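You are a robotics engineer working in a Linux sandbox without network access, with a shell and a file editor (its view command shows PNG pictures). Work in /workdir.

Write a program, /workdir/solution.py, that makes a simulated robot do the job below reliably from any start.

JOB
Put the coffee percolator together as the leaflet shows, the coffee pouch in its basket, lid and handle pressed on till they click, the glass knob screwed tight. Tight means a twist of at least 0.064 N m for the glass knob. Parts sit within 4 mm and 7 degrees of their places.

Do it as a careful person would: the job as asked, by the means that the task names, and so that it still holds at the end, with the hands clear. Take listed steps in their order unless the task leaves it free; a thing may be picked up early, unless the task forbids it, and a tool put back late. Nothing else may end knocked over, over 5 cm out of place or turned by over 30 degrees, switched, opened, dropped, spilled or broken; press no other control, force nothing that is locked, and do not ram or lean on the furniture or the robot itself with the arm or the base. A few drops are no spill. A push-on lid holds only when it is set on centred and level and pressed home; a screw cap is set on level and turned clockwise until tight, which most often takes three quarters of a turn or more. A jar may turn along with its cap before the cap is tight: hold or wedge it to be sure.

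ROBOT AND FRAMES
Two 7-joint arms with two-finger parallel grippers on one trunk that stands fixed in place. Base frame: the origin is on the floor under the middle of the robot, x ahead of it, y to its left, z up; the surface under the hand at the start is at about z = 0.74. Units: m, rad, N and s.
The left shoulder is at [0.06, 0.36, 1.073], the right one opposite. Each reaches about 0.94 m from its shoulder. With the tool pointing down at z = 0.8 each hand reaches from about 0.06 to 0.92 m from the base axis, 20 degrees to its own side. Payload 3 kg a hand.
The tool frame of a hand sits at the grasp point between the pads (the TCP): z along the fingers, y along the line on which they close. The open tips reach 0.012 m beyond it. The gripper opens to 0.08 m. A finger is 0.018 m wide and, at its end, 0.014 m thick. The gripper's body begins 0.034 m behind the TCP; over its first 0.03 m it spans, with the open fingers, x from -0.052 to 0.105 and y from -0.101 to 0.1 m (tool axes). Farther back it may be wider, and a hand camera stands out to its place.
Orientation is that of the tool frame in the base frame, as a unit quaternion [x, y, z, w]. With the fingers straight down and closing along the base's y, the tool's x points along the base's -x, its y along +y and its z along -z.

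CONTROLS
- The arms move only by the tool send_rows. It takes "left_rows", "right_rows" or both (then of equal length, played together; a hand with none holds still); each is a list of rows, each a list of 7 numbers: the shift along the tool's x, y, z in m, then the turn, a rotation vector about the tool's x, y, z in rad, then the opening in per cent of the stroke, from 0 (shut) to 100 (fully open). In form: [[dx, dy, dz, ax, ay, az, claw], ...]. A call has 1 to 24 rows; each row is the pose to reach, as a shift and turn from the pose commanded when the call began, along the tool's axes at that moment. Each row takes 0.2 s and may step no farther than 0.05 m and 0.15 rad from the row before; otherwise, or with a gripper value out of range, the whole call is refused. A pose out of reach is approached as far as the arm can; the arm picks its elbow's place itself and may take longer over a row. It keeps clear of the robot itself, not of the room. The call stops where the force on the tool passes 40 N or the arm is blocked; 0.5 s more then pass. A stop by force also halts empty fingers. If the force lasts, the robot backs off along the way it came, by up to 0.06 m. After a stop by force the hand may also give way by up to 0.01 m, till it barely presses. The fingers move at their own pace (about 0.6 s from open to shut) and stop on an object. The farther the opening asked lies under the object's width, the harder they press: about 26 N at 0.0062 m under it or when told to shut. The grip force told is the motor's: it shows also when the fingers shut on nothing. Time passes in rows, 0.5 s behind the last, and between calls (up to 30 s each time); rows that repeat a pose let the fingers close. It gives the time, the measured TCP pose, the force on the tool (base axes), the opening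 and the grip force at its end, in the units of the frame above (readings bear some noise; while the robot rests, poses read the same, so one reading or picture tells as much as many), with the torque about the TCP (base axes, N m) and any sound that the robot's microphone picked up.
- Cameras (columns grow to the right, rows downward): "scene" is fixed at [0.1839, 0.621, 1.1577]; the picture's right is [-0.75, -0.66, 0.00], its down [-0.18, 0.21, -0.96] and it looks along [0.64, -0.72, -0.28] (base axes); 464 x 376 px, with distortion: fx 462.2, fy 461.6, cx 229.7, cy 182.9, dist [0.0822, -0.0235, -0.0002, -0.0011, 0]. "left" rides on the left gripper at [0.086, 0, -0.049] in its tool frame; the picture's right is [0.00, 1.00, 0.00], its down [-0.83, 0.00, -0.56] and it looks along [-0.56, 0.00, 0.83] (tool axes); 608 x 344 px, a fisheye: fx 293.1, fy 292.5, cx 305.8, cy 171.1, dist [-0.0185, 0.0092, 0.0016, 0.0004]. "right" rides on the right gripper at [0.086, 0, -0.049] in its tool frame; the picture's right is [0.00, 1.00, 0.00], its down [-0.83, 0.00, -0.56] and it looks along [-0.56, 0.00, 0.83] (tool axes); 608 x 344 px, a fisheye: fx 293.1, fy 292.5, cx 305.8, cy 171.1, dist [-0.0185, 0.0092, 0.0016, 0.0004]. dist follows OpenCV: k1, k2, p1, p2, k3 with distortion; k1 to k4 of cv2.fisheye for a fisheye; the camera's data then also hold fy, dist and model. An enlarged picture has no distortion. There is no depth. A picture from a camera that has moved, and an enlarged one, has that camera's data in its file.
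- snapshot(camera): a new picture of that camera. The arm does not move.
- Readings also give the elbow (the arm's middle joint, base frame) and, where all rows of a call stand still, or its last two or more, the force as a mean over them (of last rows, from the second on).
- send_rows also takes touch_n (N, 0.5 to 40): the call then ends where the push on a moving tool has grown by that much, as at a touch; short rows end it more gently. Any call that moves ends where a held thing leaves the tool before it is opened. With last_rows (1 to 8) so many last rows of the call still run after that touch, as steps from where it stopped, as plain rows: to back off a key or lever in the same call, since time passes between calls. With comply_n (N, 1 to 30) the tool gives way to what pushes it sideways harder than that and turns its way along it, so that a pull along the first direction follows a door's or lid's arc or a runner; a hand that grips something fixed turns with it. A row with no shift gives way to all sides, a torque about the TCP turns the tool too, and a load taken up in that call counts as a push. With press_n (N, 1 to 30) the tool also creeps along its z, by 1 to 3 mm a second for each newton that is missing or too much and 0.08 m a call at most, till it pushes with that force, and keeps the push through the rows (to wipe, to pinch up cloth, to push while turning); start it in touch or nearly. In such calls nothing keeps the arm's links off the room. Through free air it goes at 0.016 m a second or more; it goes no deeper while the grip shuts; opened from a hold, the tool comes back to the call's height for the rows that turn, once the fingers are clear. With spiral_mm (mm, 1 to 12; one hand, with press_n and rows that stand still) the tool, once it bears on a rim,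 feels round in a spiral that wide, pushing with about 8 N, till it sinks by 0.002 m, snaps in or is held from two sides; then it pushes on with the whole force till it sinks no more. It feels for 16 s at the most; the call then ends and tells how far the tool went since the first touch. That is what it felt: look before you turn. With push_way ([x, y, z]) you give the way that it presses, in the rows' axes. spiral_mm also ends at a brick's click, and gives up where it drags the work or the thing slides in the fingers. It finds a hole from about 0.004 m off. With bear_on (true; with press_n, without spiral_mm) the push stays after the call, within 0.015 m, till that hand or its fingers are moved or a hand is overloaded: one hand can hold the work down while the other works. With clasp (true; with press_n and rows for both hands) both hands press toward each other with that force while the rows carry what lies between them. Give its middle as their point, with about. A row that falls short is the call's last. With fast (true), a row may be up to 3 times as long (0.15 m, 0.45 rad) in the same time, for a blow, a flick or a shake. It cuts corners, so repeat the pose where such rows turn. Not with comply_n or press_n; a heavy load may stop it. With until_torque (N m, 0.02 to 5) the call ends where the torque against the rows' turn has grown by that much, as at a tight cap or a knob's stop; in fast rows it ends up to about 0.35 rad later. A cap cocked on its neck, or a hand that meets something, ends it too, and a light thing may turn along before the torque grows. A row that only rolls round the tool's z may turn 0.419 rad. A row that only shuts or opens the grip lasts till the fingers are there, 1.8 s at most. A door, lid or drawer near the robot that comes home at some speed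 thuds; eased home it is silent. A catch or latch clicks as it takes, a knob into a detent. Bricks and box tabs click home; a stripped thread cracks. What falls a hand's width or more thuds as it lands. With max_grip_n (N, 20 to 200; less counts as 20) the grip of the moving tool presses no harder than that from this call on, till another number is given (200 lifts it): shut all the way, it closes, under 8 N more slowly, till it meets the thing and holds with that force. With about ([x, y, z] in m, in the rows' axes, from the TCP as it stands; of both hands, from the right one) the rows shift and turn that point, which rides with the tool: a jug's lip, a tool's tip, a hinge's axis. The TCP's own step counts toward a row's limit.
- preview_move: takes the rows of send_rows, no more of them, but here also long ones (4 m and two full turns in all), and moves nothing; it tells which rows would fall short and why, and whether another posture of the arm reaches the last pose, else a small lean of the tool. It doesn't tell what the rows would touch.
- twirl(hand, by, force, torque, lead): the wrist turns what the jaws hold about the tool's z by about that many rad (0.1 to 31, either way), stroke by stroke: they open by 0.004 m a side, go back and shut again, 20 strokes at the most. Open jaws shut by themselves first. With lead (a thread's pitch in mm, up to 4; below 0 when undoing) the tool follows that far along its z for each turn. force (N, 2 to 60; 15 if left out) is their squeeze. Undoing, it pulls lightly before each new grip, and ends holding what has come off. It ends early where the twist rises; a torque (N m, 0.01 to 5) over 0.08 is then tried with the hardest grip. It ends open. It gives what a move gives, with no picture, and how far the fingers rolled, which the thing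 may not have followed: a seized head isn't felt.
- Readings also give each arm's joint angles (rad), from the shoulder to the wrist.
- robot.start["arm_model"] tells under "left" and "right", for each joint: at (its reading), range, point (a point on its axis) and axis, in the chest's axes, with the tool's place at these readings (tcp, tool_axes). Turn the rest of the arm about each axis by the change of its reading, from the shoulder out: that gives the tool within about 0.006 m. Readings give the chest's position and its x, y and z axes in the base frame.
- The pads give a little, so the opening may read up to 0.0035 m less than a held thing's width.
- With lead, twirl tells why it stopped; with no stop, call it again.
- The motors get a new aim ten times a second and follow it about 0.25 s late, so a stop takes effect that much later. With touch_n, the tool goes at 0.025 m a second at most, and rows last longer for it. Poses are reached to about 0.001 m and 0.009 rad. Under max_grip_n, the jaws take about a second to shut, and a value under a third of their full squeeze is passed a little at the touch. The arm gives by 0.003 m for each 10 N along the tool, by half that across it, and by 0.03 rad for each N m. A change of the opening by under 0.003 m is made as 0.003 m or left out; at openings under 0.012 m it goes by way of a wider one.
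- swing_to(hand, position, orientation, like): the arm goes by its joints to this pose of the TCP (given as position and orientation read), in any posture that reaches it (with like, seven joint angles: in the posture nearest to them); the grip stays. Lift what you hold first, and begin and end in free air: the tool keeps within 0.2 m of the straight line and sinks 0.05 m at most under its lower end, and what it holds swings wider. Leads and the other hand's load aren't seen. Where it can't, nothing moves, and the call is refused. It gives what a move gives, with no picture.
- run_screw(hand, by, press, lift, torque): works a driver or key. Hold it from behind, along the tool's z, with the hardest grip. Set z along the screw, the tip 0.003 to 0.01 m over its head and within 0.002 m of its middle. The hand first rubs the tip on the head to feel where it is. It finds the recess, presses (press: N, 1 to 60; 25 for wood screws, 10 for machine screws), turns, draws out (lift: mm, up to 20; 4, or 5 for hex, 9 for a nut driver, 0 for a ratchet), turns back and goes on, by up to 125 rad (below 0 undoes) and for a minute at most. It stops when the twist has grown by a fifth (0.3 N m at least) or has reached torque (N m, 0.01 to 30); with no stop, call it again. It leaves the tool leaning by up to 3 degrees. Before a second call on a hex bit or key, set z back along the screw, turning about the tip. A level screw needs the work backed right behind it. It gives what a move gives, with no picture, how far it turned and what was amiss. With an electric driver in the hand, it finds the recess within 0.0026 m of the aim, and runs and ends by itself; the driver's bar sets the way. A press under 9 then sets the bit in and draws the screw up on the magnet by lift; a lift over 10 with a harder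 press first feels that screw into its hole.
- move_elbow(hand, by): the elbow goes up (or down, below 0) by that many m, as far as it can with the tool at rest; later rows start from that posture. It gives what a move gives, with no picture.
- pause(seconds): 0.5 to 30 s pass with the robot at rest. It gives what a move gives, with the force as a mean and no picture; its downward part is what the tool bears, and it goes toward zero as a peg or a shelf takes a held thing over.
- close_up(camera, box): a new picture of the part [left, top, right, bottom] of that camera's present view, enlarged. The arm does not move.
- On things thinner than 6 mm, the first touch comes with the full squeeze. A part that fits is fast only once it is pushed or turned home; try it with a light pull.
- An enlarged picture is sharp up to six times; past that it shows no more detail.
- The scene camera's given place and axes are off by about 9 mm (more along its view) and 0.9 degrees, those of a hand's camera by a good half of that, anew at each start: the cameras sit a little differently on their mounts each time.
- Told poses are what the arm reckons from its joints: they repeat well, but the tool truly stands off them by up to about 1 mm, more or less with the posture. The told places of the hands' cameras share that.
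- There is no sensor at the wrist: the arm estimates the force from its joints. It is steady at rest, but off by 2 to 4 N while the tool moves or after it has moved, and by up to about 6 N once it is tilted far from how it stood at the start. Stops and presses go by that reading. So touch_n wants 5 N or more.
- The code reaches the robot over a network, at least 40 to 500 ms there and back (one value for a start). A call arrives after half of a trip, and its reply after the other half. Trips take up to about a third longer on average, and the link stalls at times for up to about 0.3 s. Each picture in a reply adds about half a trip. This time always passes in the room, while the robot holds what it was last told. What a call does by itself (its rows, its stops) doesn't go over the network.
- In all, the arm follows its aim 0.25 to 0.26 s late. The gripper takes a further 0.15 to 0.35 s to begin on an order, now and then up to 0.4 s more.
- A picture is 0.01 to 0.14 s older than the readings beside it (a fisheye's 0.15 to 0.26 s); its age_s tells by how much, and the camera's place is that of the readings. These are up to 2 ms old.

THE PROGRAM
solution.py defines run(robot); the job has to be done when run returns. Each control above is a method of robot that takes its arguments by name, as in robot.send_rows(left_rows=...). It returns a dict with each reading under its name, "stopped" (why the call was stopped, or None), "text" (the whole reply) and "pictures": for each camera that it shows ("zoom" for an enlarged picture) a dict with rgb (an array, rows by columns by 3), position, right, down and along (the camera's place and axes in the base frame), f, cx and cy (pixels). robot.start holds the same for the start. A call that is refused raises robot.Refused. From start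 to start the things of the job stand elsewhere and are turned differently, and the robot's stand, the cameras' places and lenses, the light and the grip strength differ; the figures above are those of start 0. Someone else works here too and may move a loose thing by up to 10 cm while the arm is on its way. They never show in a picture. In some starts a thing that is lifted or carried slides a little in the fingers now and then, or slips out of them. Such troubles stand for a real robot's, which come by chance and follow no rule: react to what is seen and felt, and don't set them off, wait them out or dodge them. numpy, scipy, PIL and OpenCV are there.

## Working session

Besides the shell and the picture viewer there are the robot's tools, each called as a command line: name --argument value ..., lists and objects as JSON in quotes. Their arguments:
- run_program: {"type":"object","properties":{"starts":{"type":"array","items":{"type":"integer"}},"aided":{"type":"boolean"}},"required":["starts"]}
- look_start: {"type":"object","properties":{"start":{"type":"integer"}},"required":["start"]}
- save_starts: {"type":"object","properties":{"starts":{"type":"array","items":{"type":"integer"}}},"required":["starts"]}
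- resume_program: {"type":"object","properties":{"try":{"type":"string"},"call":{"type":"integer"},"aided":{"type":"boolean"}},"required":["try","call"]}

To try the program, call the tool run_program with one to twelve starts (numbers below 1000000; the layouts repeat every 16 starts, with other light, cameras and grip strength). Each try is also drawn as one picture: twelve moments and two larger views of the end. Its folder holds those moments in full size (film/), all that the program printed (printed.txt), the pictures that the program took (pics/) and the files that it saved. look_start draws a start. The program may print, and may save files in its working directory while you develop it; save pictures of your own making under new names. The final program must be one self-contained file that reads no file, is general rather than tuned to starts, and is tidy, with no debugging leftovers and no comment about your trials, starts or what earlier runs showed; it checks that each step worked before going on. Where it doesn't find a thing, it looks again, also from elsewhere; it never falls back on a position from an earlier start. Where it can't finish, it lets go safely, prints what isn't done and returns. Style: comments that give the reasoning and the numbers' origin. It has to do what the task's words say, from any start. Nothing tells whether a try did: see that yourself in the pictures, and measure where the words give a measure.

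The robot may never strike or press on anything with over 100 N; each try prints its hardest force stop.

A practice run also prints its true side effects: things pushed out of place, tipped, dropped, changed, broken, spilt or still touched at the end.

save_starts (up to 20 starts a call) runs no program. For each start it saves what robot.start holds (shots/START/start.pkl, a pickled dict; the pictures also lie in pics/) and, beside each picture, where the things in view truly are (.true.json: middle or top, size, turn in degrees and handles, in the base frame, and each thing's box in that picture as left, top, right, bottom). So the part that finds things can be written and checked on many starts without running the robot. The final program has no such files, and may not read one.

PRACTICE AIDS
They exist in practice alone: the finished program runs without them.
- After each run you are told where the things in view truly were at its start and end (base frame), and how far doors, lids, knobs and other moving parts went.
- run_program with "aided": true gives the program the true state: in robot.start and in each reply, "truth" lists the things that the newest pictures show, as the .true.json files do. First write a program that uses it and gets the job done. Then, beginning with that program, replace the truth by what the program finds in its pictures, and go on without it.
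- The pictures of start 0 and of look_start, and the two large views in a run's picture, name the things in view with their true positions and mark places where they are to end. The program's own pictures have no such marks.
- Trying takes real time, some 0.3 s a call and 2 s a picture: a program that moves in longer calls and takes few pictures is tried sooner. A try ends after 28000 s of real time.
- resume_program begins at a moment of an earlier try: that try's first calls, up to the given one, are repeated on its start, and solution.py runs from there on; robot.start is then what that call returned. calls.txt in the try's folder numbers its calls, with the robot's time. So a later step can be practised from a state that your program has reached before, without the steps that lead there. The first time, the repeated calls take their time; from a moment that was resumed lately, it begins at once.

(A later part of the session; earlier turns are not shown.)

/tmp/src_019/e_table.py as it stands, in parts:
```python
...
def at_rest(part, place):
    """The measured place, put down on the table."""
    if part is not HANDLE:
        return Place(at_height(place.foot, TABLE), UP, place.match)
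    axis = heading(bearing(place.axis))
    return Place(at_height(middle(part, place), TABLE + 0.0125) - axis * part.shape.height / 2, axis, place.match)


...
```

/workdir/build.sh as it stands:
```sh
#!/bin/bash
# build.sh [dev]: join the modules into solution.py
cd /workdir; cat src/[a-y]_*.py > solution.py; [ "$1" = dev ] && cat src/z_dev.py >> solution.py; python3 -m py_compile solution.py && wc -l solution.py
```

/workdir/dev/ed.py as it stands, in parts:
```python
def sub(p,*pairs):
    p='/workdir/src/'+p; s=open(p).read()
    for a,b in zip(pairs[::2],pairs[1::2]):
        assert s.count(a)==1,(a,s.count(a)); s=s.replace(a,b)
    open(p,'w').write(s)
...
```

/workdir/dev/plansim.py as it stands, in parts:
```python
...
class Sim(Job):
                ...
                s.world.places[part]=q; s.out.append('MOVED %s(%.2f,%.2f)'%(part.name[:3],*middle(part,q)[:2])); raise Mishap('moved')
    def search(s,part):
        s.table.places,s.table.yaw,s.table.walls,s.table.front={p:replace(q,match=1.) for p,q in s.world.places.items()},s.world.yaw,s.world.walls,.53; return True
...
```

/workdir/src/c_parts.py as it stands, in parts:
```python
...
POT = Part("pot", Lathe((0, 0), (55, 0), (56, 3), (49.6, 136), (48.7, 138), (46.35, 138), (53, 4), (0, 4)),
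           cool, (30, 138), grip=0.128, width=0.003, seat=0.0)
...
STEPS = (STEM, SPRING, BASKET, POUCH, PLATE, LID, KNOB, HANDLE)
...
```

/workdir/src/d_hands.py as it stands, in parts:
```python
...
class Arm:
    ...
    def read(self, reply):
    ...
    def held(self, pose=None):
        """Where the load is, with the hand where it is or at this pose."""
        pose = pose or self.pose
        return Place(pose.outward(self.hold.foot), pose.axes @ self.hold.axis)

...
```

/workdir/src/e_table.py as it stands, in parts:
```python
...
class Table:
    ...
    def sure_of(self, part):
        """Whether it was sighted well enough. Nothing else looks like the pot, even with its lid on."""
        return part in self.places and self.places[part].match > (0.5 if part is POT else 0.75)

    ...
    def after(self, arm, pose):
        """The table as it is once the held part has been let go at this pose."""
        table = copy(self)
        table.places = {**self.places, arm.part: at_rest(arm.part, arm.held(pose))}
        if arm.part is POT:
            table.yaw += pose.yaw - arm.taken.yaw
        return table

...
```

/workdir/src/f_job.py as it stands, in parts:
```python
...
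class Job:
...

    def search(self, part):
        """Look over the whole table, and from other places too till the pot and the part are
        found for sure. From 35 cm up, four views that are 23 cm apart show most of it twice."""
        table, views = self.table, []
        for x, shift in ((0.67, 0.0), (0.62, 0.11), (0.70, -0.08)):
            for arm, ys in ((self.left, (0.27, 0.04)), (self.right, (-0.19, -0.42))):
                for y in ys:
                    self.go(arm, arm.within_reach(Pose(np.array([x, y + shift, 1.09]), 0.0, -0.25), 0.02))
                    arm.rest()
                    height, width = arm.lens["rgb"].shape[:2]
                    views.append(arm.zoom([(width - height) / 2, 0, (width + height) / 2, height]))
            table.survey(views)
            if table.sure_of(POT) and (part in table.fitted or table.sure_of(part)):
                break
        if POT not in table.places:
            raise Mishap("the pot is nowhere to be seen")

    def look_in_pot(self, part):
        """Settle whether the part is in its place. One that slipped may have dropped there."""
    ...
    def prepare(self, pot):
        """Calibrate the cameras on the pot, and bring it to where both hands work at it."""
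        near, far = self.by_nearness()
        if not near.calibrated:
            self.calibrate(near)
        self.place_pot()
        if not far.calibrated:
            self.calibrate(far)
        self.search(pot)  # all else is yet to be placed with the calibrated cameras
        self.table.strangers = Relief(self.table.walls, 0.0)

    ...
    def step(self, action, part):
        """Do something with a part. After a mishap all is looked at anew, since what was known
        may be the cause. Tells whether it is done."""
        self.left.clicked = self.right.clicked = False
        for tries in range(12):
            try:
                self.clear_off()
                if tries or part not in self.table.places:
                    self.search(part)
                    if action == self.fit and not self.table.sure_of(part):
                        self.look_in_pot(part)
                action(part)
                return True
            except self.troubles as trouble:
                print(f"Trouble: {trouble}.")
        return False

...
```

run_program --starts '[205,68,69,70,71,72,73,74,75,76,77,79]' --aided true

```text
start 205: the program ran to its end; ended at 934 s after 515 calls; force stops 0; side effects: none; picture: runs/057_start205/film.png
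truly, at the start (base frame, m): percolator pot middle [0.741, -0.049, 0.809], turned 119.0 degrees; pump stem middle [0.751, 0.122, 0.811], turned 140.0 degrees; basket spring middle [0.629, 0.168, 0.749], turned -16.0 degrees; coffee basket middle [0.687, 0.298, 0.76], turned -138.0 degrees; coffee pouch middle [0.872, 0.16, 0.753], turned -165.0 degrees; spreader plate middle [0.642, -0.35, 0.748], turned 174.0 degrees; percolator lid middle [0.797, -0.258, 0.756], turned 176.0 degrees; glass knob middle [0.582, -0.098, 0.756], turned -134.0 degrees; wooden handle middle [0.752, -0.383, 0.753], turned -6.0 degrees
truly, at the end (base frame, m): percolator pot middle [0.657, 0.021, 0.809], turned -102.0 degrees; pump stem middle [0.655, 0.019, 0.815], turned -11.0 degrees; basket spring middle [0.655, 0.018, 0.815], turned -160.0 degrees; coffee basket middle [0.654, 0.019, 0.844], turned 88.0 degrees; coffee pouch middle [0.654, 0.018, 0.84], turned -23.0 degrees; spreader plate middle [0.655, 0.018, 0.872], turned -114.0 degrees; percolator lid middle [0.656, 0.019, 0.887], turned -104.0 degrees; glass knob middle [0.656, 0.019, 0.913], turned 21.0 degrees; wooden handle middle [0.638, -0.065, 0.817], turned -36.0 degrees; burner grate middle [0.735, 0.728, 0.965], turned 0.0 degrees; burner cap middle [0.734, 0.728, 0.954], turned 0.0 degrees
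truly, parts that move: red gift box left inner wall turns from 90 (shut) to 0 (open) degrees: -0 at the start, -0 to -0 on the way, -0 at the end; red gift box left wall top turns from 90 (shut) to 0 (open) degrees: -0 at the start, -0 to -0 on the way, -0 at the end; red gift box left outer wall turns from 90 (shut) to 0 (open) degrees: -0 at the start, -0 to -0 on the way, -0 at the end; red gift box left back ear turns from 90 (shut) to 0 (open) degrees: 0 at the start, 0 to 0 on the way, 0 at the end
Trouble: the spring is not where it was seen.
Trouble: the handle is not in the fingers.
The percolator is put together.

start 68: the program ran to its end; ended at 969 s after 474 calls; force stops 0; side effects: none; picture: runs/057_start68/film.png
truly, at the start (base frame, m): percolator pot middle [0.781, -0.215, 0.809], turned -10.0 degrees; pump stem middle [0.863, 0.062, 0.811], turned -56.0 degrees; basket spring middle [0.59, -0.131, 0.749], turned -64.0 degrees; coffee basket middle [0.747, 0.126, 0.76], turned 137.0 degrees; coffee pouch middle [0.663, -0.021, 0.753], turned -105.0 degrees; spreader plate middle [0.595, -0.246, 0.748], turned 136.0 degrees; percolator lid middle [0.742, -0.4, 0.756], turned -24.0 degrees; glass knob middle [0.746, -0.534, 0.756], turned -154.0 degrees; wooden handle middle [0.616, -0.552, 0.753], turned -5.0 degrees
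truly, at the end (base frame, m): percolator pot middle [0.621, 0.096, 0.809], turned -91.0 degrees; pump stem middle [0.621, 0.094, 0.815], turned -169.0 degrees; basket spring middle [0.622, 0.094, 0.815], turned 127.0 degrees; coffee basket middle [0.622, 0.094, 0.844], turned -115.0 degrees; coffee pouch middle [0.622, 0.093, 0.84], turned 24.0 degrees; spreader plate middle [0.622, 0.094, 0.872], turned -21.0 degrees; percolator lid middle [0.621, 0.094, 0.887], turned -164.0 degrees; glass knob middle [0.621, 0.094, 0.913], turned -163.0 degrees; wooden handle middle [0.618, 0.008, 0.817], turned -106.0 degrees; burner grate middle [0.735, 0.628, 0.965], turned 0.0 degrees; burner cap middle [0.734, 0.628, 0.954], turned 0.0 degrees
truly, parts that move: red gift box left inner wall turns from 90 (shut) to 0 (open) degrees: -0 at the start, -0 to -0 on the way, -0 at the end; red gift box left wall top turns from 90 (shut) to 0 (open) degrees: -0 at the start, -0 to -0 on the way, -0 at the end; red gift box left outer wall turns from 90 (shut) to 0 (open) degrees: -0 at the start, -0 to -0 on the way, -0 at the end; red gift box left back ear turns from 90 (shut) to 0 (open) degrees: 0 at the start, 0 to 0 on the way, 0 at the end; red gift box left front ear turns from 90 (shut) to 0 (open) degrees: -0 at the start, -0 to -0 on the way, -0 at the end
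Trouble: the fingers shut on 0 mm, which isn't the spring.
The percolator is put together.

start 69: the program ran to its end; ended at 1075 s after 514 calls; force stops 0; side effects: none; picture: runs/057_start69/film.png
truly, at the start (base frame, m): percolator pot middle [0.789, -0.115, 0.809], turned -93.0 degrees; pump stem middle [0.63, -0.112, 0.811], turned -76.0 degrees; basket spring middle [0.8, 0.018, 0.749], turned 2.0 degrees; coffee basket middle [0.681, 0.313, 0.76], turned -149.0 degrees; coffee pouch middle [0.751, 0.169, 0.753], turned -146.0 degrees; spreader plate middle [0.671, -0.335, 0.748], turned 2.0 degrees; percolator lid middle [0.797, -0.354, 0.756], turned -89.0 degrees; glass knob middle [0.69, -0.471, 0.756], turned 88.0 degrees; wooden handle middle [0.634, -0.219, 0.753], turned -49.0 degrees
truly, at the end (base frame, m): percolator pot middle [0.619, 0.055, 0.809], turned -104.0 degrees; pump stem middle [0.619, 0.053, 0.815], turned -142.0 degrees; basket spring middle [0.619, 0.054, 0.815], turned 8.0 degrees; coffee basket middle [0.619, 0.053, 0.844], turned -86.0 degrees; coffee pouch middle [0.619, 0.052, 0.84], turned -29.0 degrees; spreader plate middle [0.619, 0.053, 0.872], turned -86.0 degrees; percolator lid middle [0.619, 0.053, 0.887], turned -175.0 degrees; glass knob middle [0.619, 0.053, 0.913], turned 133.0 degrees; wooden handle middle [0.598, -0.03, 0.817], turned -103.0 degrees; burner grate middle [0.735, 0.728, 0.965], turned 0.0 degrees; burner cap middle [0.734, 0.728, 0.954], turned 0.0 degrees
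truly, parts that move: red gift box left inner wall turns from 90 (shut) to 0 (open) degrees: -0 at the start, -0 to -0 on the way, -0 at the end; red gift box left wall top turns from 90 (shut) to 0 (open) degrees: -0 at the start, -0 to -0 on the way, -0 at the end; red gift box left outer wall turns from 90 (shut) to 0 (open) degrees: -0 at the start, -0 to -0 on the way, -0 at the end; red gift box left back ear turns from 90 (shut) to 0 (open) degrees: 0 at the start, 0 to 0 on the way, 0 at the end; red gift box left front ear turns from 90 (shut) to 0 (open) degrees: -0 at the start, -0 to -0 on the way, -0 at the end; red gift box left lid wing turns from 90 (shut) to 0 (open) degrees: 0 at the start, 0 to 0 on the way, 0 at the end
The percolator is put together.

start 70: the program ran to its end; ended at 944 s after 477 calls; force stops 0; side effects: none; picture: runs/057_start70/film.png
truly, at the start (base frame, m): percolator pot middle [0.671, 0.03, 0.809], turned 85.0 degrees; pump stem middle [0.792, -0.066, 0.811], turned -2.0 degrees; basket spring middle [0.775, 0.097, 0.749], turned 19.0 degrees; coffee basket middle [0.646, 0.275, 0.76], turned 10.0 degrees; coffee pouch middle [0.762, 0.289, 0.753], turned 131.0 degrees; spreader plate middle [0.669, -0.404, 0.748], turned -159.0 degrees; percolator lid middle [0.743, -0.27, 0.756], turned -96.0 degrees; glass knob middle [0.699, -0.148, 0.756], turned -117.0 degrees; wooden handle middle [0.863, -0.189, 0.753], turned -135.0 degrees
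truly, at the end (base frame, m): percolator pot middle [0.683, 0.043, 0.809], turned -102.0 degrees; pump stem middle [0.683, 0.042, 0.815], turned 107.0 degrees; basket spring middle [0.683, 0.041, 0.815], turned 20.0 degrees; coffee basket middle [0.683, 0.042, 0.844], turned -88.0 degrees; coffee pouch middle [0.684, 0.042, 0.84], turned 26.0 degrees; spreader plate middle [0.683, 0.041, 0.872], turned -55.0 degrees; percolator lid middle [0.683, 0.041, 0.887], turned -7.0 degrees; glass knob middle [0.683, 0.041, 0.913], turned 26.0 degrees; wooden handle middle [0.664, -0.043, 0.817], turned -80.0 degrees; burner grate middle [0.735, 0.728, 0.965], turned 0.0 degrees; burner cap middle [0.734, 0.728, 0.954], turned 0.0 degrees
truly, parts that move: red gift box left inner wall turns from 90 (shut) to 0 (open) degrees: -0 at the start, -0 to -0 on the way, -0 at the end; red gift box left wall top turns from 90 (shut) to 0 (open) degrees: -0 at the start, -0 to -0 on the way, -0 at the end; red gift box left outer wall turns from 90 (shut) to 0 (open) degrees: -0 at the start, -0 to -0 on the way, -0 at the end; red gift box left front ear turns from 90 (shut) to 0 (open) degrees: -0 at the start, -0 to -0 on the way, -0 at the end; red gift box left back ear turns from 90 (shut) to 0 (open) degrees: 0 at the start, 0 to 0 on the way, 0 at the end
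Trouble: the handle is not where it was seen.
The percolator is put together.

start 71: the program ran to its end; ended at 2243 s after 921 calls; force stops 0; side effects: none; picture: runs/057_start71/film.png
truly, at the start (base frame, m): percolator pot middle [0.782, -0.105, 0.809], turned -79.0 degrees; pump stem middle [0.856, 0.126, 0.811], turned -125.0 degrees; basket spring middle [0.722, 0.105, 0.749], turned 158.0 degrees; coffee basket middle [0.704, 0.195, 0.76], turned -118.0 degrees; coffee pouch middle [0.602, 0.075, 0.753], turned 88.0 degrees; spreader plate middle [0.781, -0.289, 0.748], turned -136.0 degrees; percolator lid middle [0.735, -0.471, 0.756], turned -158.0 degrees; glass knob middle [0.627, -0.324, 0.756], turned 131.0 degrees; wooden handle middle [0.624, -0.14, 0.753], turned -53.0 degrees
truly, at the end (base frame, m): percolator pot middle [0.66, 0.047, 0.809], turned -110.0 degrees; pump stem middle [0.66, 0.045, 0.815], turned -89.0 degrees; basket spring middle [0.659, 0.045, 0.815], turned 118.0 degrees; coffee basket middle [0.66, 0.046, 0.844], turned -59.0 degrees; coffee pouch middle [0.66, 0.047, 0.84], turned -134.0 degrees; spreader plate middle [0.661, 0.046, 0.872], turned 118.0 degrees; percolator lid middle [0.659, 0.045, 0.887], turned 114.0 degrees; glass knob middle [0.659, 0.045, 0.913], turned 162.0 degrees; wooden handle middle [0.629, -0.036, 0.817], turned -106.0 degrees; burner grate middle [0.735, 0.728, 0.965], turned 0.0 degrees; burner cap middle [0.734, 0.728, 0.954], turned 0.0 degrees
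truly, parts that move: red gift box left inner wall turns from 90 (shut) to 0 (open) degrees: -0 at the start, -0 to -0 on the way, -0 at the end; red gift box left wall top turns from 90 (shut) to 0 (open) degrees: -0 at the start, -0 to -0 on the way, -0 at the end; red gift box left outer wall turns from 90 (shut) to 0 (open) degrees: -0 at the start, -0 to -0 on the way, -0 at the end; red gift box left back ear turns from 90 (shut) to 0 (open) degrees: 0 at the start, 0 to 0 on the way, 0 at the end; red gift box left front ear turns from 90 (shut) to 0 (open) degrees: -0 at the start, -0 to -0 on the way, -0 at the end; red gift box left lid wing turns from 90 (shut) to 0 (open) degrees: 0 at the start, 0 to 0 on the way, 0 at the end
Trouble: no hand gets at the spring.
Trouble: the spring is not where it was seen.
Trouble: the fingers shut on 0 mm, which isn't the knob.
The percolator is put together.

start 72: the program ran to its end; ended at 919 s after 467 calls; force stops 0; side effects: none; picture: runs/057_start72/film.png
truly, at the start (base frame, m): percolator pot middle [0.694, -0.003, 0.809], turned -66.0 degrees; pump stem middle [0.793, 0.163, 0.811], turned 123.0 degrees; basket spring middle [0.827, -0.158, 0.749], turned -172.0 degrees; coffee basket middle [0.679, 0.17, 0.76], turned -93.0 degrees; coffee pouch middle [0.841, 0.29, 0.753], turned -142.0 degrees; spreader plate middle [0.629, -0.295, 0.748], turned 71.0 degrees; percolator lid middle [0.796, -0.316, 0.756], turned -66.0 degrees; glass knob middle [0.574, -0.155, 0.756], turned -77.0 degrees; wooden handle middle [0.737, -0.502, 0.753], turned -33.0 degrees
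truly, at the end (base frame, m): percolator pot middle [0.696, -0.006, 0.809], turned -105.0 degrees; pump stem middle [0.696, -0.008, 0.815], turned 158.0 degrees; basket spring middle [0.697, -0.007, 0.815], turned 162.0 degrees; coffee basket middle [0.697, -0.008, 0.844], turned 14.0 degrees; coffee pouch middle [0.695, -0.009, 0.84], turned -112.0 degrees; spreader plate middle [0.696, -0.008, 0.872], turned -49.0 degrees; percolator lid middle [0.695, -0.008, 0.887], turned 174.0 degrees; glass knob middle [0.695, -0.008, 0.913], turned -26.0 degrees; wooden handle middle [0.673, -0.091, 0.817], turned -107.0 degrees; burner grate middle [0.735, 0.728, 0.965], turned 0.0 degrees; burner cap middle [0.734, 0.728, 0.954], turned 0.0 degrees
truly, parts that move: red gift box left inner wall turns from 90 (shut) to 0 (open) degrees: -0 at the start, -0 to -0 on the way, -0 at the end; red gift box left wall top turns from 90 (shut) to 0 (open) degrees: -0 at the start, -0 to -0 on the way, -0 at the end; red gift box left outer wall turns from 90 (shut) to 0 (open) degrees: -0 at the start, -0 to -0 on the way, -0 at the end; red gift box left back ear turns from 90 (shut) to 0 (open) degrees: 0 at the start, 0 to 0 on the way, 0 at the end; red gift box left front ear turns from 90 (shut) to 0 (open) degrees: -0 at the start, -0 to -0 on the way, -0 at the end; red gift box left lid wing turns from 90 (shut) to 0 (open) degrees: 0 at the start, 0 to 0 on the way, 0 at the end
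The percolator is put together.

start 73: the program ran to its end; ended at 996 s after 538 calls; force stops 0; side effects: none; picture: runs/057_start73/film.png
truly, at the start (base frame, m): percolator pot middle [0.788, 0.045, 0.809], turned -9.0 degrees; pump stem middle [0.828, -0.211, 0.811], turned -37.0 degrees; basket spring middle [0.792, 0.174, 0.749], turned -135.0 degrees; coffee basket middle [0.717, 0.289, 0.76], turned -127.0 degrees; coffee pouch middle [0.622, 0.029, 0.753], turned -172.0 degrees; spreader plate middle [0.617, -0.071, 0.748], turned -87.0 degrees; percolator lid middle [0.67, -0.409, 0.756], turned 93.0 degrees; glass knob middle [0.794, -0.382, 0.756], turned -103.0 degrees; wooden handle middle [0.697, -0.196, 0.753], turned 131.0 degrees
truly, at the end (base frame, m): percolator pot middle [0.657, 0.007, 0.809], turned -104.0 degrees; pump stem middle [0.656, 0.004, 0.815], turned 151.0 degrees; basket spring middle [0.655, 0.004, 0.815], turned 150.0 degrees; coffee basket middle [0.655, 0.004, 0.844], turned -75.0 degrees; coffee pouch middle [0.655, 0.003, 0.84], turned -54.0 degrees; spreader plate middle [0.655, 0.004, 0.872], turned -13.0 degrees; percolator lid middle [0.656, 0.005, 0.887], turned -76.0 degrees; glass knob middle [0.656, 0.005, 0.913], turned -157.0 degrees; wooden handle middle [0.636, -0.079, 0.817], turned -102.0 degrees; burner grate middle [0.735, 0.728, 0.965], turned 0.0 degrees; burner cap middle [0.734, 0.728, 0.954], turned 0.0 degrees
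truly, parts that move: red gift box left inner wall turns from 90 (shut) to 0 (open) degrees: -0 at the start, -0 to -0 on the way, -0 at the end; red gift box left wall top turns from 90 (shut) to 0 (open) degrees: -0 at the start, -0 to -0 on the way, -0 at the end; red gift box left outer wall turns from 90 (shut) to 0 (open) degrees: -0 at the start, -0 to -0 on the way, -0 at the end; red gift box left front ear turns from 90 (shut) to 0 (open) degrees: -0 at the start, -0 to -0 on the way, -0 at the end; red gift box left back ear turns from 90 (shut) to 0 (open) degrees: 0 at the start, 0 to 0 on the way, 0 at the end
Trouble: the plate is not in the fingers.
The percolator is put together.

start 74: the program ran to its end; ended at 983 s after 513 calls; force stops 0; side effects: none; picture: runs/057_start74/film.png
truly, at the start (base frame, m): percolator pot middle [0.77, -0.089, 0.809], turned -21.0 degrees; pump stem middle [0.667, 0.201, 0.811], turned 175.0 degrees; basket spring middle [0.796, 0.277, 0.749], turned -8.0 degrees; coffee basket middle [0.595, 0.006, 0.76], turned -7.0 degrees; coffee pouch middle [0.774, 0.165, 0.753], turned -74.0 degrees; spreader plate middle [0.601, -0.358, 0.748], turned 35.0 degrees; percolator lid middle [0.741, -0.312, 0.756], turned 13.0 degrees; glass knob middle [0.706, -0.439, 0.756], turned 26.0 degrees; wooden handle middle [0.843, -0.36, 0.753], turned -71.0 degrees
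truly, at the end (base frame, m): percolator pot middle [0.647, 0.003, 0.809], turned -106.0 degrees; pump stem middle [0.647, 0.001, 0.815], turned 166.0 degrees; basket spring middle [0.647, 0.001, 0.815], turned 12.0 degrees; coffee basket middle [0.647, 0.001, 0.844], turned 63.0 degrees; coffee pouch middle [0.648, 0.001, 0.84], turned -79.0 degrees; spreader plate middle [0.647, 0.002, 0.872], turned -118.0 degrees; percolator lid middle [0.646, 0.001, 0.887], turned -144.0 degrees; glass knob middle [0.646, 0.001, 0.913], turned 1.0 degrees; wooden handle middle [0.622, -0.082, 0.817], turned -103.0 degrees; burner grate middle [0.735, 0.728, 0.965], turned 0.0 degrees
truly, parts that move: red gift box left inner wall turns from 90 (shut) to 0 (open) degrees: -0 at the start, -0 to -0 on the way, -0 at the end; red gift box left wall top turns from 90 (shut) to 0 (open) degrees: -0 at the start, -0 to -0 on the way, -0 at the end; red gift box left outer wall turns from 90 (shut) to 0 (open) degrees: -0 at the start, -0 to -0 on the way, -0 at the end; red gift box left back ear turns from 90 (shut) to 0 (open) degrees: 0 at the start, 0 to 0 on the way, 0 at the end; red gift box left front ear turns from 90 (shut) to 0 (open) degrees: -0 at the start, -0 to -0 on the way, -0 at the end; red gift box left lid wing turns from 90 (shut) to 0 (open) degrees: 0 at the start, 0 to 0 on the way, 0 at the end
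Trouble: the spring is not in the fingers.
The percolator is put together.

start 75: the program ran to its end; ended at 1038 s after 510 calls; force stops 0; side effects: none; picture: runs/057_start75/film.png
truly, at the start (base frame, m): percolator pot middle [0.777, -0.155, 0.809], turned -9.0 degrees; pump stem middle [0.851, 0.008, 0.811], turned -28.0 degrees; basket spring middle [0.74, -0.023, 0.749], turned -3.0 degrees; coffee basket middle [0.695, 0.085, 0.76], turned -8.0 degrees; coffee pouch middle [0.706, 0.256, 0.753], turned 151.0 degrees; spreader plate middle [0.571, -0.196, 0.748], turned -48.0 degrees; percolator lid middle [0.733, -0.318, 0.756], turned -154.0 degrees; glass knob middle [0.861, -0.426, 0.756], turned 158.0 degrees; wooden handle middle [0.695, -0.451, 0.753], turned -102.0 degrees
truly, at the end (base frame, m): percolator pot middle [0.612, 0.009, 0.809], turned -104.0 degrees; pump stem middle [0.611, 0.005, 0.815], turned -92.0 degrees; basket spring middle [0.611, 0.005, 0.815], turned -61.0 degrees; coffee basket middle [0.611, 0.005, 0.844], turned 54.0 degrees; coffee pouch middle [0.611, 0.005, 0.84], turned 133.0 degrees; spreader plate middle [0.611, 0.005, 0.872], turned 123.0 degrees; percolator lid middle [0.611, 0.006, 0.887], turned 32.0 degrees; glass knob middle [0.611, 0.006, 0.913], turned -129.0 degrees; wooden handle middle [0.59, -0.077, 0.817], turned -108.0 degrees; burner grate middle [0.735, 0.728, 0.965], turned 0.0 degrees
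truly, parts that move: red gift box left inner wall turns from 90 (shut) to 0 (open) degrees: -0 at the start, -0 to -0 on the way, -0 at the end; red gift box left wall top turns from 90 (shut) to 0 (open) degrees: -0 at the start, -0 to -0 on the way, -0 at the end; red gift box left back ear turns from 90 (shut) to 0 (open) degrees: 0 at the start, 0 to 0 on the way, 0 at the end; red gift box left lid wing turns from 90 (shut) to 0 (open) degrees: 0 at the start, 0 to 0 on the way, 0 at the end; red gift box left outer wall turns from 90 (shut) to 0 (open) degrees: -0 at the start, -0 to -0 on the way, -0 at the end; red gift box left front ear turns from 90 (shut) to 0 (open) degrees: -0 at the start, -0 to -0 on the way, -0 at the end
Trouble: the right camera's views of the pot differ by 7 mm.
The percolator is put together.

start 76: the program ran to its end; ended at 804 s after 429 calls; force stops 0; side effects: none; picture: runs/057_start76/film.png
truly, at the start (base frame, m): percolator pot middle [0.688, -0.04, 0.809], turned -155.0 degrees; pump stem middle [0.595, 0.155, 0.811], turned -50.0 degrees; basket spring middle [0.626, 0.231, 0.749], turned 160.0 degrees; coffee basket middle [0.758, 0.133, 0.76], turned 94.0 degrees; coffee pouch middle [0.635, 0.335, 0.753], turned -78.0 degrees; spreader plate middle [0.609, -0.261, 0.748], turned -60.0 degrees; percolator lid middle [0.742, -0.259, 0.756], turned 8.0 degrees; glass knob middle [0.828, -0.348, 0.756], turned -91.0 degrees; wooden handle middle [0.571, -0.377, 0.753], turned -91.0 degrees
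truly, at the end (base frame, m): percolator pot middle [0.703, -0.032, 0.809], turned -104.0 degrees; pump stem middle [0.702, -0.034, 0.815], turned 162.0 degrees; basket spring middle [0.702, -0.033, 0.815], turned -86.0 degrees; coffee basket middle [0.702, -0.034, 0.844], turned -124.0 degrees; coffee pouch middle [0.702, -0.032, 0.84], turned -13.0 degrees; spreader plate middle [0.702, -0.034, 0.872], turned -157.0 degrees; percolator lid middle [0.703, -0.034, 0.887], turned -28.0 degrees; glass knob middle [0.703, -0.034, 0.913], turned 132.0 degrees; wooden handle middle [0.682, -0.118, 0.817], turned -111.0 degrees; burner grate middle [0.735, 0.728, 0.965], turned 0.0 degrees; burner cap middle [0.734, 0.728, 0.954], turned 0.0 degrees
truly, parts that move: red gift box left inner wall turns from 90 (shut) to 0 (open) degrees: -0 at the start, -0 to -0 on the way, -0 at the end; red gift box left wall top turns from 90 (shut) to 0 (open) degrees: -0 at the start, -0 to -0 on the way, -0 at the end
The percolator is put together.

start 77: the program ran to its end; ended at 956 s after 484 calls; force stops 0; side effects: none; picture: runs/057_start77/film.png
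truly, at the start (base frame, m): percolator pot middle [0.741, -0.049, 0.809], turned 119.0 degrees; pump stem middle [0.751, 0.122, 0.811], turned 140.0 degrees; basket spring middle [0.629, 0.168, 0.749], turned -16.0 degrees; coffee basket middle [0.687, 0.298, 0.76], turned -138.0 degrees; coffee pouch middle [0.872, 0.16, 0.753], turned -165.0 degrees; spreader plate middle [0.642, -0.35, 0.748], turned 174.0 degrees; percolator lid middle [0.797, -0.258, 0.756], turned 176.0 degrees; glass knob middle [0.582, -0.098, 0.756], turned -134.0 degrees; wooden handle middle [0.752, -0.383, 0.753], turned -6.0 degrees
truly, at the end (base frame, m): percolator pot middle [0.708, -0.009, 0.809], turned -92.0 degrees; pump stem middle [0.708, -0.01, 0.815], turned 20.0 degrees; basket spring middle [0.708, -0.009, 0.815], turned -34.0 degrees; coffee basket middle [0.708, -0.01, 0.844], turned 89.0 degrees; coffee pouch middle [0.708, -0.01, 0.84], turned -8.0 degrees; spreader plate middle [0.708, -0.011, 0.872], turned -118.0 degrees; percolator lid middle [0.708, -0.011, 0.887], turned -108.0 degrees; glass knob middle [0.708, -0.011, 0.913], turned 13.0 degrees; wooden handle middle [0.705, -0.097, 0.817], turned -171.0 degrees; burner grate middle [0.735, 0.728, 0.965], turned 0.0 degrees; burner cap middle [0.734, 0.728, 0.954], turned 0.0 degrees
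truly, parts that move: red gift box left inner wall turns from 90 (shut) to 0 (open) degrees: -0 at the start, -0 to -0 on the way, -0 at the end; red gift box left wall top turns from 90 (shut) to 0 (open) degrees: -0 at the start, -0 to -0 on the way, -0 at the end; red gift box left back ear turns from 90 (shut) to 0 (open) degrees: 0 at the start, 0 to 0 on the way, 0 at the end; red gift box left outer wall turns from 90 (shut) to 0 (open) degrees: -0 at the start, -0 to -0 on the way, -0 at the end; red gift box left lid wing turns from 90 (shut) to 0 (open) degrees: 0 at the start, 0 to 0 on the way, 0 at the end; red gift box left front ear turns from 90 (shut) to 0 (open) degrees: -0 at the start, -0 to -0 on the way, -0 at the end
Trouble: the handle is not where it was seen.
The percolator is put together.

start 79: the program ran to its end; ended at 872 s after 474 calls; force stops 0; side effects: none; picture: runs/057_start79/film.png
truly, at the start (base frame, m): percolator pot middle [0.658, -0.363, 0.809], turned 75.0 degrees; pump stem middle [0.792, 0.07, 0.811], turned -55.0 degrees; basket spring middle [0.719, -0.024, 0.749], turned 48.0 degrees; coffee basket middle [0.597, 0.127, 0.76], turned -150.0 degrees; coffee pouch middle [0.648, 0.255, 0.753], turned 82.0 degrees; spreader plate middle [0.823, -0.296, 0.748], turned -110.0 degrees; percolator lid middle [0.83, -0.447, 0.756], turned -37.0 degrees; glass knob middle [0.737, -0.117, 0.756], turned -11.0 degrees; wooden handle middle [0.855, -0.029, 0.753], turned -143.0 degrees
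truly, at the end (base frame, m): percolator pot middle [0.621, -0.159, 0.809], turned -105.0 degrees; pump stem middle [0.619, -0.161, 0.815], turned -170.0 degrees; basket spring middle [0.619, -0.161, 0.815], turned -174.0 degrees; coffee basket middle [0.619, -0.162, 0.844], turned 172.0 degrees; coffee pouch middle [0.618, -0.161, 0.84], turned -30.0 degrees; spreader plate middle [0.62, -0.162, 0.872], turned 38.0 degrees; percolator lid middle [0.62, -0.161, 0.887], turned 90.0 degrees; glass knob middle [0.62, -0.161, 0.913], turned 48.0 degrees; wooden handle middle [0.598, -0.244, 0.817], turned -83.0 degrees; burner grate middle [0.735, 0.678, 0.965], turned 0.0 degrees; burner cap middle [0.734, 0.678, 0.954], turned 0.0 degrees
truly, parts that move: red gift box left inner wall turns from 90 (shut) to 0 (open) degrees: -0 at the start, -0 to -0 on the way, -0 at the end; red gift box left wall top turns from 90 (shut) to 0 (open) degrees: -0 at the start, -0 to -0 on the way, -0 at the end; red gift box left back ear turns from 90 (shut) to 0 (open) degrees: 0 at the start, 0 to 0 on the way, 0 at the end
The percolator is put together.
```

```bash
cd /workdir && cp -r src dev/src_057 && grep -E "Trouble|survey|picked|set down|FIT|thud" runs/057_start71/dev.txt | sed -E 's/front [0-9.]+ yaw -?[0-9]+ //; s/ (lid|pla|kno|han) [0-9.]+ \([^)]*\)//g; s/hold.*//' | cut -c1-200
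```

```text
[21 45s] survey 4 pot 0.88 (0.781,-0.099) bas 0.98 (0.694,0.199) ste 1.01 (0.848,0.131) pou 0.66 (0.601,0.082) spr 0.87 (0.720,0.111)
[49 114s] picked pot right tilt0 roll-3 yaw4 cost0.5 
[54 124s] set down at [ 0.6904 -0.0481  0.9187]
[95 216s] survey 4 WRONG spring true [0.722, 0.105, 0.749] pot 0.98 (0.692,-0.000) bas 1.04 (0.704,0.196) ste 0.96 (0.856,0.127) pou 0.78 (0.602,0.077) spr 0.73 (0.576,0.455) LIES
[99 231s] === FIT stem
[107 249s] picked stem left* tilt18 roll0 yaw-16 cost8.2 
[113 258s] set down at [0.8096 0.1516 0.9221]
[120 270s] picked stem left tilt0 roll0 yaw-16 cost1.1 
[144 317s] === FIT spring
[144 317s] Trouble: no hand gets at the spring.
[161 353s] survey 4 WRONG spring true [0.722, 0.105, 0.749] pot 0.94 (0.692,0.000) bas 1.08 (0.704,0.195) pou 0.80 (0.602,0.077) spr 0.48 (0.734,0.239) LIES
[177 397s] survey 8 pot 0.99 (0.692,0.000) bas 1.10 (0.704,0.196) pou 0.87 (0.602,0.077) spr 0.54 (0.723,0.105)
[194 450s] survey 12 WRONG spring true [0.722, 0.105, 0.749] pot 1.04 (0.692,0.000) bas 1.15 (0.704,0.195) pou 0.87 (0.602,0.077) spr 0.64 (0.752,0.175) LIES
[206 499s] === FIT spring
[214 519s] picked basket left tilt0 roll0 yaw-59 cost1.2 
[219 529s] set down at [0.6738 0.1957 0.8217]
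[234 564s] survey 4 WRONG spring true [0.722, 0.105, 0.749] pot 0.96 (0.692,0.000) bas 1.07 (0.674,0.195) pou 0.76 (0.602,0.077) spr 0.62 (0.701,0.239) LIES
[250 607s] survey 8 WRONG spring true [0.722, 0.105, 0.749] pot 0.98 (0.692,0.000) bas 1.13 (0.674,0.195) pou 0.82 (0.601,0.077) spr 0.81 (0.732,0.188) LIES
[260 643s] picked basket left tilt0 roll0 yaw-45 cost0.2 
[265 652s] set down at [0.6602 0.1955 0.8215]
[280 687s] survey 4 WRONG spring true [0.722, 0.105, 0.749] pot 0.95 (0.692,-0.000) bas 1.06 (0.660,0.195) pou 0.77 (0.602,0.077) spr 0.55 (0.686,0.240) LIES
[296 730s] survey 8 WRONG spring true [0.722, 0.105, 0.749] pot 1.00 (0.692,-0.000) bas 1.08 (0.660,0.195) pou 0.89 (0.601,0.077) spr 0.55 (0.686,0.240) LIES
[313 782s] survey 12 WRONG spring true [0.722, 0.105, 0.749] pot 1.03 (0.692,0.000) bas 1.08 (0.660,0.195) pou 0.89 (0.601,0.077) spr 0.55 (0.686,0.240) LIES
[331 853s] Trouble: the spring is not where it was seen.
[351 903s] survey 4 WRONG spring true [0.722, 0.105, 0.749] pot 0.93 (0.692,0.000) bas 1.05 (0.660,0.195) pou 0.83 (0.602,0.077) spr 0.59 (0.686,0.239) LIES
[367 946s] survey 8 WRONG spring true [0.722, 0.105, 0.749] pot 1.00 (0.692,0.000) bas 1.07 (0.661,0.196) pou 0.89 (0.601,0.077) spr 0.55 (0.707,0.174) LIES
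[384 998s] survey 12 WRONG spring true [0.722, 0.105, 0.749] pot 1.04 (0.692,0.000) bas 1.09 (0.660,0.195) pou 0.89 (0.601,0.077) spr 0.66 (0.707,0.174) LIES
[396 1045s] === FIT spring
[404 1067s] picked basket left tilt0 roll0 yaw-45 cost0.2 
[410 1080s] set down at [0.7787 0.2102 0.8213]
[426 1116s] survey 4 WRONG spring true [0.722, 0.105, 0.749] pot 0.93 (0.692,-0.000) bas 0.99 (0.779,0.212) pou 0.83 (0.602,0.077) spr 0.46 (0.575,0.455) LIES
[442 1158s] survey 8 pot 0.97 (0.692,-0.000) bas 0.99 (0.779,0.212) pou 0.91 (0.602,0.077) spr 0.59 (0.732,0.092) LIES
[459 1209s] survey 12 pot 1.04 (0.692,0.000) bas 1.07 (0.779,0.211) pou 0.91 (0.602,0.077) spr 0.59 (0.732,0.092) LIES
[467 1244s] picked pot right tilt0 roll-3 yaw30 cost0.5 
[472 1253s] set down at [ 0.7259 -0.0885  0.9169]
[490 1295s] survey 4 pot 0.96 (0.706,-0.046) bas 1.00 (0.779,0.211) pou 0.78 (0.602,0.077) spr 0.52 (0.723,0.105)
[506 1338s] survey 8 pot 0.96 (0.706,-0.046) bas 1.01 (0.779,0.211) pou 0.90 (0.602,0.077) spr 0.57 (0.723,0.104)
[523 1388s] survey 12 pot 0.98 (0.705,-0.045) bas 1.01 (0.779,0.211) pou 0.90 (0.602,0.077) spr 0.59 (0.723,0.106)
[534 1431s] picked spring left* tilt18 roll0 yaw-81 cost8.9 
[539 1440s] set down at [0.6746 0.1502 0.8044]
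[547 1460s] picked spring left tilt0 roll0 yaw71 cost0.5 
[565 1495s] === FIT basket
[573 1513s] picked basket left tilt0 roll0 yaw-12 cost0.0 
[596 1556s] === FIT pouch
[604 1574s] picked pouch left tilt0 roll0 yaw-28 cost0.0 
[623 1615s] === FIT plate
[631 1632s] picked plate right tilt0 roll0 yaw6 cost0.0 
[649 1665s] === FIT lid
[657 1682s] picked lid right tilt0 roll0 yaw-9 cost0.0 
[680 1726s] === FIT knob
[690 1744s] Trouble: the fingers shut on 0 mm, which isn't the knob.
[710 1788s] survey 4 pot 0.69 (0.706,-0.047)
[710 1788s] === FIT knob
[717 1806s] picked knob right tilt0 roll0 yaw-4 cost0.0 
[843 2060s] === FIT handle
[851 2077s] picked pot right tilt0 roll0 yaw26 cost0.0 
[856 2085s] set down at [0.6608 0.0444 0.9661]
[874 2128s] survey 4 pot 0.60 (0.659,0.046)
[882 2149s] picked handle right tilt0 roll0 yaw-53 cost0.4 
```

```bash
cd /workdir && cat > /tmp/e.py <<'EOF'
exec(open('/workdir/dev/ed.py').read())
sub('f_job.py','''    def search(self, part):
        """Look over the whole table, and from other places too till the pot and the part are
''','''    def search(self, *parts):
        """Look over the whole table, and from other places too till the pot and these parts are
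''','''            if table.sure_of(POT) and (part in table.fitted or table.sure_of(part)):
''','''            if all(part in table.fitted or table.sure_of(part) for part in (POT, *parts)):
''','''        self.search(pot)  # all else is yet to be placed with the calibrated cameras
''','''        self.search(pot, *STEPS)  # with the calibrated cameras, and every part, lest one pass for a stranger
''','''                if tries or part not in self.table.places:
                    self.search(part)
                    if action == self.fit and not self.table.sure_of(part):
                        self.look_in_pot(part)
''','''                if tries or not self.table.sure_of(part):
                    self.search(part)
                if tries and action == self.fit and not self.table.sure_of(part):
                    self.look_in_pot(part)
''')
sub('e_table.py','''        table.places = {**self.places, arm.part: at_rest(arm.part, arm.held(pose))}
''','''        table.places = {**self.places, arm.part: at_rest(arm.part, replace(arm.held(pose), match=1.0))}
''')
EOF
python3 /tmp/e.py; sed -i 's/def search(s,part):/def search(s,*parts):/' dev/plansim.py; for s in 205 68 70 77 73 74 75; do echo "## $s"; grep -E -B2 "Trouble" runs/057_start$s/dev.txt | cut -c1-170; grep -E -A30 "Trouble" runs/057_start$s/dev.txt | grep survey | cut -c1-250; done; grep -c WRONG runs/057_*/dev.txt | grep -v ":0"
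```

```text
## 205
[155 298s]   see best spring m0.10 at [0.6331 0.1693 0.7477] moved [ 8.  -7.   0.2] lean 1.5 err [ 60.4 -21.1  -1.5] tilt 0
[155 298s]   see best spring m0.09 at [0.636  0.1604 0.7482] moved [ 14.  -12.8   0.7] lean 5.1 err [ 66.5 -26.7  -1.5] tilt 0
[155 298s] Trouble: the spring is not where it was seen.
--
[439 777s] picked handle right tilt0 roll0 yaw-7 cost0.0 hold [-63.7   0.5   1.8]
[440 780s]   send r {} [ 0.6962 -0.327   0.7922] F [-0.3, 0.7, 1.3] w 0.0 stopped in row 12 (right hand): the held thing left the tool
[440 780s] Trouble: the handle is not in the fingers.
[175 339s] survey 4 front 0.532 yaw 112 pot 0.92 (0.645,0.016) lid 1.42 (0.798,-0.259) bas 0.92 (0.687,0.298) pou 0.96 (0.810,0.196) pla 1.27 (0.642,-0.351) kno 1.05 (0.583,-0.097) han 1.12 (0.753,-0.384) spr 0.83 (0.577,0.184)
[460 818s] survey 4 front 0.532 yaw -102 pot 0.63 (0.656,0.020) han 0.96 (0.721,-0.332)
## 68
[151 328s]   send l {'touch_n': 8} [ 0.5912 -0.1276  0.7542] F [-0.1, -1.3, 0.4] w 0.0304 
[152 329s]   send l {'max_grip_n': 200} [ 0.5912 -0.1276  0.7543] F [-0.2, -1.2, 0.4] w 0.0 
[152 329s] Trouble: the fingers shut on 0 mm, which isn't the spring.
[172 375s] survey 4 front 0.532 yaw -14 pot 1.09 (0.615,0.091) lid 1.41 (0.743,-0.402) bas 1.18 (0.747,0.128) pou 0.97 (0.664,-0.023) pla 1.28 (0.596,-0.247) kno 0.95 (0.747,-0.535) han 0.64 (0.618,-0.552) spr 0.90 (0.635,-0.181)
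## 70
[98 218s]   see best handle m0.05 at [ 0.8951 -0.1321  0.7517] moved [10.7 16.1 -0.3] lean 0.6 err [ 17.4 103.   -0.2] tilt 88
[98 218s]   see best handle m0.06 at [ 0.8788 -0.1484  0.7514] moved [-13.5   7.   -0.6] lean 0.9 err [-6.2 93.5 -0.2] tilt 88
[98 218s] Trouble: the handle is not where it was seen.
[118 264s] survey 4 front 0.531 yaw 84 pot 0.73 (0.671,0.033) lid 1.42 (0.744,-0.271) bas 1.29 (0.645,0.275) ste 1.09 (0.792,-0.067) pou 0.93 (0.761,0.289) pla 1.29 (0.669,-0.405) kno 1.42 (0.700,-0.149) han 1.09 (0.852,-0.272) spr 0.78 (0.776,0.097)
## 77
[411 788s]   see best handle m0.06 at [ 0.7903 -0.3743  0.7519] moved [-5.5  1.6 -0.1] lean 0.7 err [-22.3  67.1  -0.2] tilt 88
[411 788s]   see best handle m0.08 at [ 0.79   -0.4014  0.7528] moved [ -5.5 -14.8   0.8] lean 1.4 err [-22.4  49.4  -0.2] tilt 88
[411 788s] Trouble: the handle is not where it was seen.
[431 833s] survey 4 front 0.532 yaw -90 pot 0.70 (0.710,-0.011) han 1.11 (0.768,-0.442)
## 73
[238 439s] picked plate left tilt0 roll0 yaw-38 cost0.0 hold [ 0.1  0.3 17.1]
[239 442s]   send l {} [0.6136 0.0424 0.9151] F [1.0, 1.3, 0.0] w 0.0 heard: thud stopped in row 10 (left hand): the held thing left the tool;
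[239 442s] Trouble: the plate is not in the fingers.
[259 481s] survey 4 front 0.532 yaw -4 pot 1.03 (0.616,0.166) lid 1.42 (0.671,-0.409) pla 1.26 (0.616,0.022) kno 1.47 (0.795,-0.382) han 1.17 (0.698,-0.195)
[288 539s] survey 4 front 0.532 yaw -6 pot 1.02 (0.617,0.167) lid 1.43 (0.671,-0.409) pla 1.26 (0.616,0.022) kno 1.47 (0.795,-0.382) han 1.14 (0.698,-0.195)
## 74
[169 342s] picked spring left tilt0 roll0 yaw-7 cost0.0 hold [-0.2 -0.2 13.9]
[170 344s]   send l {} [0.7708 0.2153 0.8038] F [0.7, -1.1, -0.6] w 0.0 stopped in row 6 (left hand): the held thing left the tool; 
[170 344s] Trouble: the spring is not in the fingers.
[190 384s] survey 4 front 0.530 yaw -22 pot 1.02 (0.615,-0.164) lid 1.44 (0.739,-0.312) bas 1.11 (0.595,0.005) pou 0.99 (0.773,0.163) pla 1.33 (0.600,-0.358) kno 1.36 (0.704,-0.439) han 1.10 (0.841,-0.360) spr 0.98 (0.783,0.241)
## 75
[21 45s]   pot yaw -6 -9.0
[21 45s] survey 4 front 0.526 yaw -6 pot 0.81 (0.777,-0.148) lid 1.38 (0.724,-0.314) bas 1.17 (0.691,0.093) ste 0.99 (0.846,0.016) pou 1.11 (0.701,0.263) pla 1.28 (0.568,
[42 92s] Trouble: the right camera's views of the pot differ by 7 mm.
[62 138s] survey 4 front 0.525 yaw -8 pot 0.79 (0.718,-0.184) lid 1.39 (0.724,-0.314) bas 1.19 (0.691,0.093) ste 0.96 (0.845,0.016) pou 1.13 (0.701,0.264) pla 1.27 (0.561,-0.191) kno 1.46 (0.851,-0.420) han 1.05 (0.686,-0.447) spr 0.82 (0.735,-0.012)
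[136 301s] survey 4 front 0.530 yaw -4 pot 0.99 (0.601,0.002) lid 1.40 (0.734,-0.320) bas 1.23 (0.694,0.086) ste 1.11 (0.852,0.009) pou 0.98 (0.705,0.257) pla 1.30 (0.571,-0.196) kno 1.46 (0.860,-0.426) han 1.16 (0.695,-0.453) spr 0.89 (0.741,-0.022)
runs/057_start71/dev.txt:12
```

```bash
cd /workdir && ./build.sh && python3 dev/lint.py | tr '\n' ' '; ./build.sh dev; python3 dev/plansim.py 0 6 random | cut -c1-100
```

```text
1853 solution.py
unused ['_', '__init__'] undefined [] blue {'light', 'redness'} cool {'light', 'redness'} pale {'redness'} dark {'redness'} brown {'warmth'} long [] 1999 solution.py
0 OK 16 2s pot:r1 ->pot(0.61,0.06) MOVED spr(0.87,0.29) spr:l*8 ->spr(0.82,0.28) MOVED lid(0.86,-0.3
1 OK 14 1s MOVED bas(0.81,0.18) lid:r*9 ->lid(0.82,-0.26) ste:l0 spr:l1 bas:l1 pou:l0 MOVED pla(0.71
2 OK 18 10s pot:r1 ->pot(0.66,0.03) MOVED kno(0.85,-0.56) kno:r*8 ->kno(0.81,-0.55) ste:r1 SLIP ste(
3 OK 11 1s pot:r0 ->pot(0.63,-0.15) pla:r*9 ->pla(0.82,-0.39) ste:l0 spr:l0 bas:l0 SLIP bas(0.75,0.1
4 OK 14 6s MOVED pot(0.85,-0.37) han:r0 ->han(0.78,-0.15) pot:r1 ->pot(0.61,-0.02) pou:l*10 ->pou(0.
5 OK 14 3s ste:r0 ->ste(0.58,0.21) pot:r1 ->pot(0.70,-0.02) MOVED pou(0.82,0.24) pla:r*8 ->pla(0.82,
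```

run_program --starts '[71,87]' --aided true

```text
start 71: the program ran to its end; ended at 1132 s after 531 calls; force stops 0; side effects: none; picture: runs/058_start71/film.png
truly, at the start (base frame, m): percolator pot middle [0.782, -0.105, 0.809], turned -79.0 degrees; pump stem middle [0.856, 0.126, 0.811], turned -125.0 degrees; basket spring middle [0.722, 0.105, 0.749], turned 158.0 degrees; coffee basket middle [0.704, 0.195, 0.76], turned -118.0 degrees; coffee pouch middle [0.602, 0.075, 0.753], turned 88.0 degrees; spreader plate middle [0.781, -0.289, 0.748], turned -136.0 degrees; percolator lid middle [0.735, -0.471, 0.756], turned -158.0 degrees; glass knob middle [0.627, -0.324, 0.756], turned 131.0 degrees; wooden handle middle [0.624, -0.14, 0.753], turned -53.0 degrees
truly, at the end (base frame, m): percolator pot middle [0.719, -0.023, 0.809], turned -104.0 degrees; pump stem middle [0.719, -0.025, 0.815], turned -78.0 degrees; basket spring middle [0.719, -0.024, 0.815], turned 124.0 degrees; coffee basket middle [0.719, -0.025, 0.844], turned -65.0 degrees; coffee pouch middle [0.719, -0.023, 0.84], turned -139.0 degrees; spreader plate middle [0.719, -0.025, 0.872], turned 111.0 degrees; percolator lid middle [0.718, -0.026, 0.887], turned 108.0 degrees; glass knob middle [0.718, -0.026, 0.913], turned 140.0 degrees; wooden handle middle [0.697, -0.109, 0.817], turned -126.0 degrees; burner grate middle [0.735, 0.728, 0.965], turned 0.0 degrees; burner cap middle [0.734, 0.728, 0.954], turned 0.0 degrees
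truly, parts that move: red gift box left inner wall turns from 90 (shut) to 0 (open) degrees: -0 at the start, -0 to -0 on the way, -0 at the end; red gift box left wall top turns from 90 (shut) to 0 (open) degrees: -0 at the start, -0 to -0 on the way, -0 at the end; red gift box left outer wall turns from 90 (shut) to 0 (open) degrees: -0 at the start, -0 to -0 on the way, -0 at the end; red gift box left back ear turns from 90 (shut) to 0 (open) degrees: 0 at the start, 0 to 0 on the way, 0 at the end; red gift box left front ear turns from 90 (shut) to 0 (open) degrees: -0 at the start, -0 to -0 on the way, -0 at the end; red gift box left lid wing turns from 90 (shut) to 0 (open) degrees: 0 at the start, 0 to 0 on the way, 0 at the end
Trouble: the fingers shut on 0 mm, which isn't the pot.
The percolator is put together.

start 87: the program ran to its end; ended at 1624 s after 780 calls; force stops 0; side effects: none; picture: runs/058_start87/film.png
truly, at the start (base frame, m): percolator pot middle [0.782, -0.105, 0.809], turned -79.0 degrees; pump stem middle [0.856, 0.126, 0.811], turned -125.0 degrees; basket spring middle [0.722, 0.105, 0.749], turned 158.0 degrees; coffee basket middle [0.704, 0.195, 0.76], turned -118.0 degrees; coffee pouch middle [0.602, 0.075, 0.753], turned 88.0 degrees; spreader plate middle [0.781, -0.289, 0.748], turned -136.0 degrees; percolator lid middle [0.735, -0.471, 0.756], turned -158.0 degrees; glass knob middle [0.627, -0.324, 0.756], turned 131.0 degrees; wooden handle middle [0.624, -0.14, 0.753], turned -53.0 degrees
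truly, at the end (base frame, m): percolator pot middle [0.691, -0.014, 0.809], turned -103.0 degrees; pump stem middle [0.692, -0.016, 0.815], turned -135.0 degrees; basket spring middle [0.692, -0.017, 0.815], turned -180.0 degrees; coffee basket middle [0.692, -0.016, 0.844], turned -76.0 degrees; coffee pouch middle [0.692, -0.016, 0.84], turned -140.0 degrees; spreader plate middle [0.692, -0.016, 0.872], turned 118.0 degrees; percolator lid middle [0.691, -0.016, 0.887], turned 119.0 degrees; glass knob middle [0.691, -0.016, 0.913], turned 150.0 degrees; wooden handle middle [0.672, -0.1, 0.817], turned -83.0 degrees; burner grate middle [0.735, 0.728, 0.965], turned 0.0 degrees; burner cap middle [0.734, 0.728, 0.954], turned 0.0 degrees
truly, parts that move: red gift box left inner wall turns from 90 (shut) to 0 (open) degrees: -0 at the start, -0 to -0 on the way, -0 at the end; red gift box left wall top turns from 90 (shut) to 0 (open) degrees: -0 at the start, -0 to -0 on the way, -0 at the end; red gift box left outer wall turns from 90 (shut) to 0 (open) degrees: -0 at the start, -0 to -0 on the way, -0 at the end; red gift box left back ear turns from 90 (shut) to 0 (open) degrees: 0 at the start, 0 to 0 on the way, 0 at the end; red gift box left front ear turns from 90 (shut) to 0 (open) degrees: -0 at the start, -0 to -0 on the way, -0 at the end; red gift box left lid wing turns from 90 (shut) to 0 (open) degrees: 0 at the start, 0 to 0 on the way, 0 at the end
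Trouble: the stem is not in the fingers.
Trouble: the stem is not in the fingers.
Trouble: the stem is not in the fingers.
Trouble: the basket is not in the fingers.
Trouble: the basket is not in the fingers.
Trouble: the basket is not where it was seen.
Trouble: the basket is not in the fingers.
Trouble: the handle is not in the fingers.
The percolator is put together.
```

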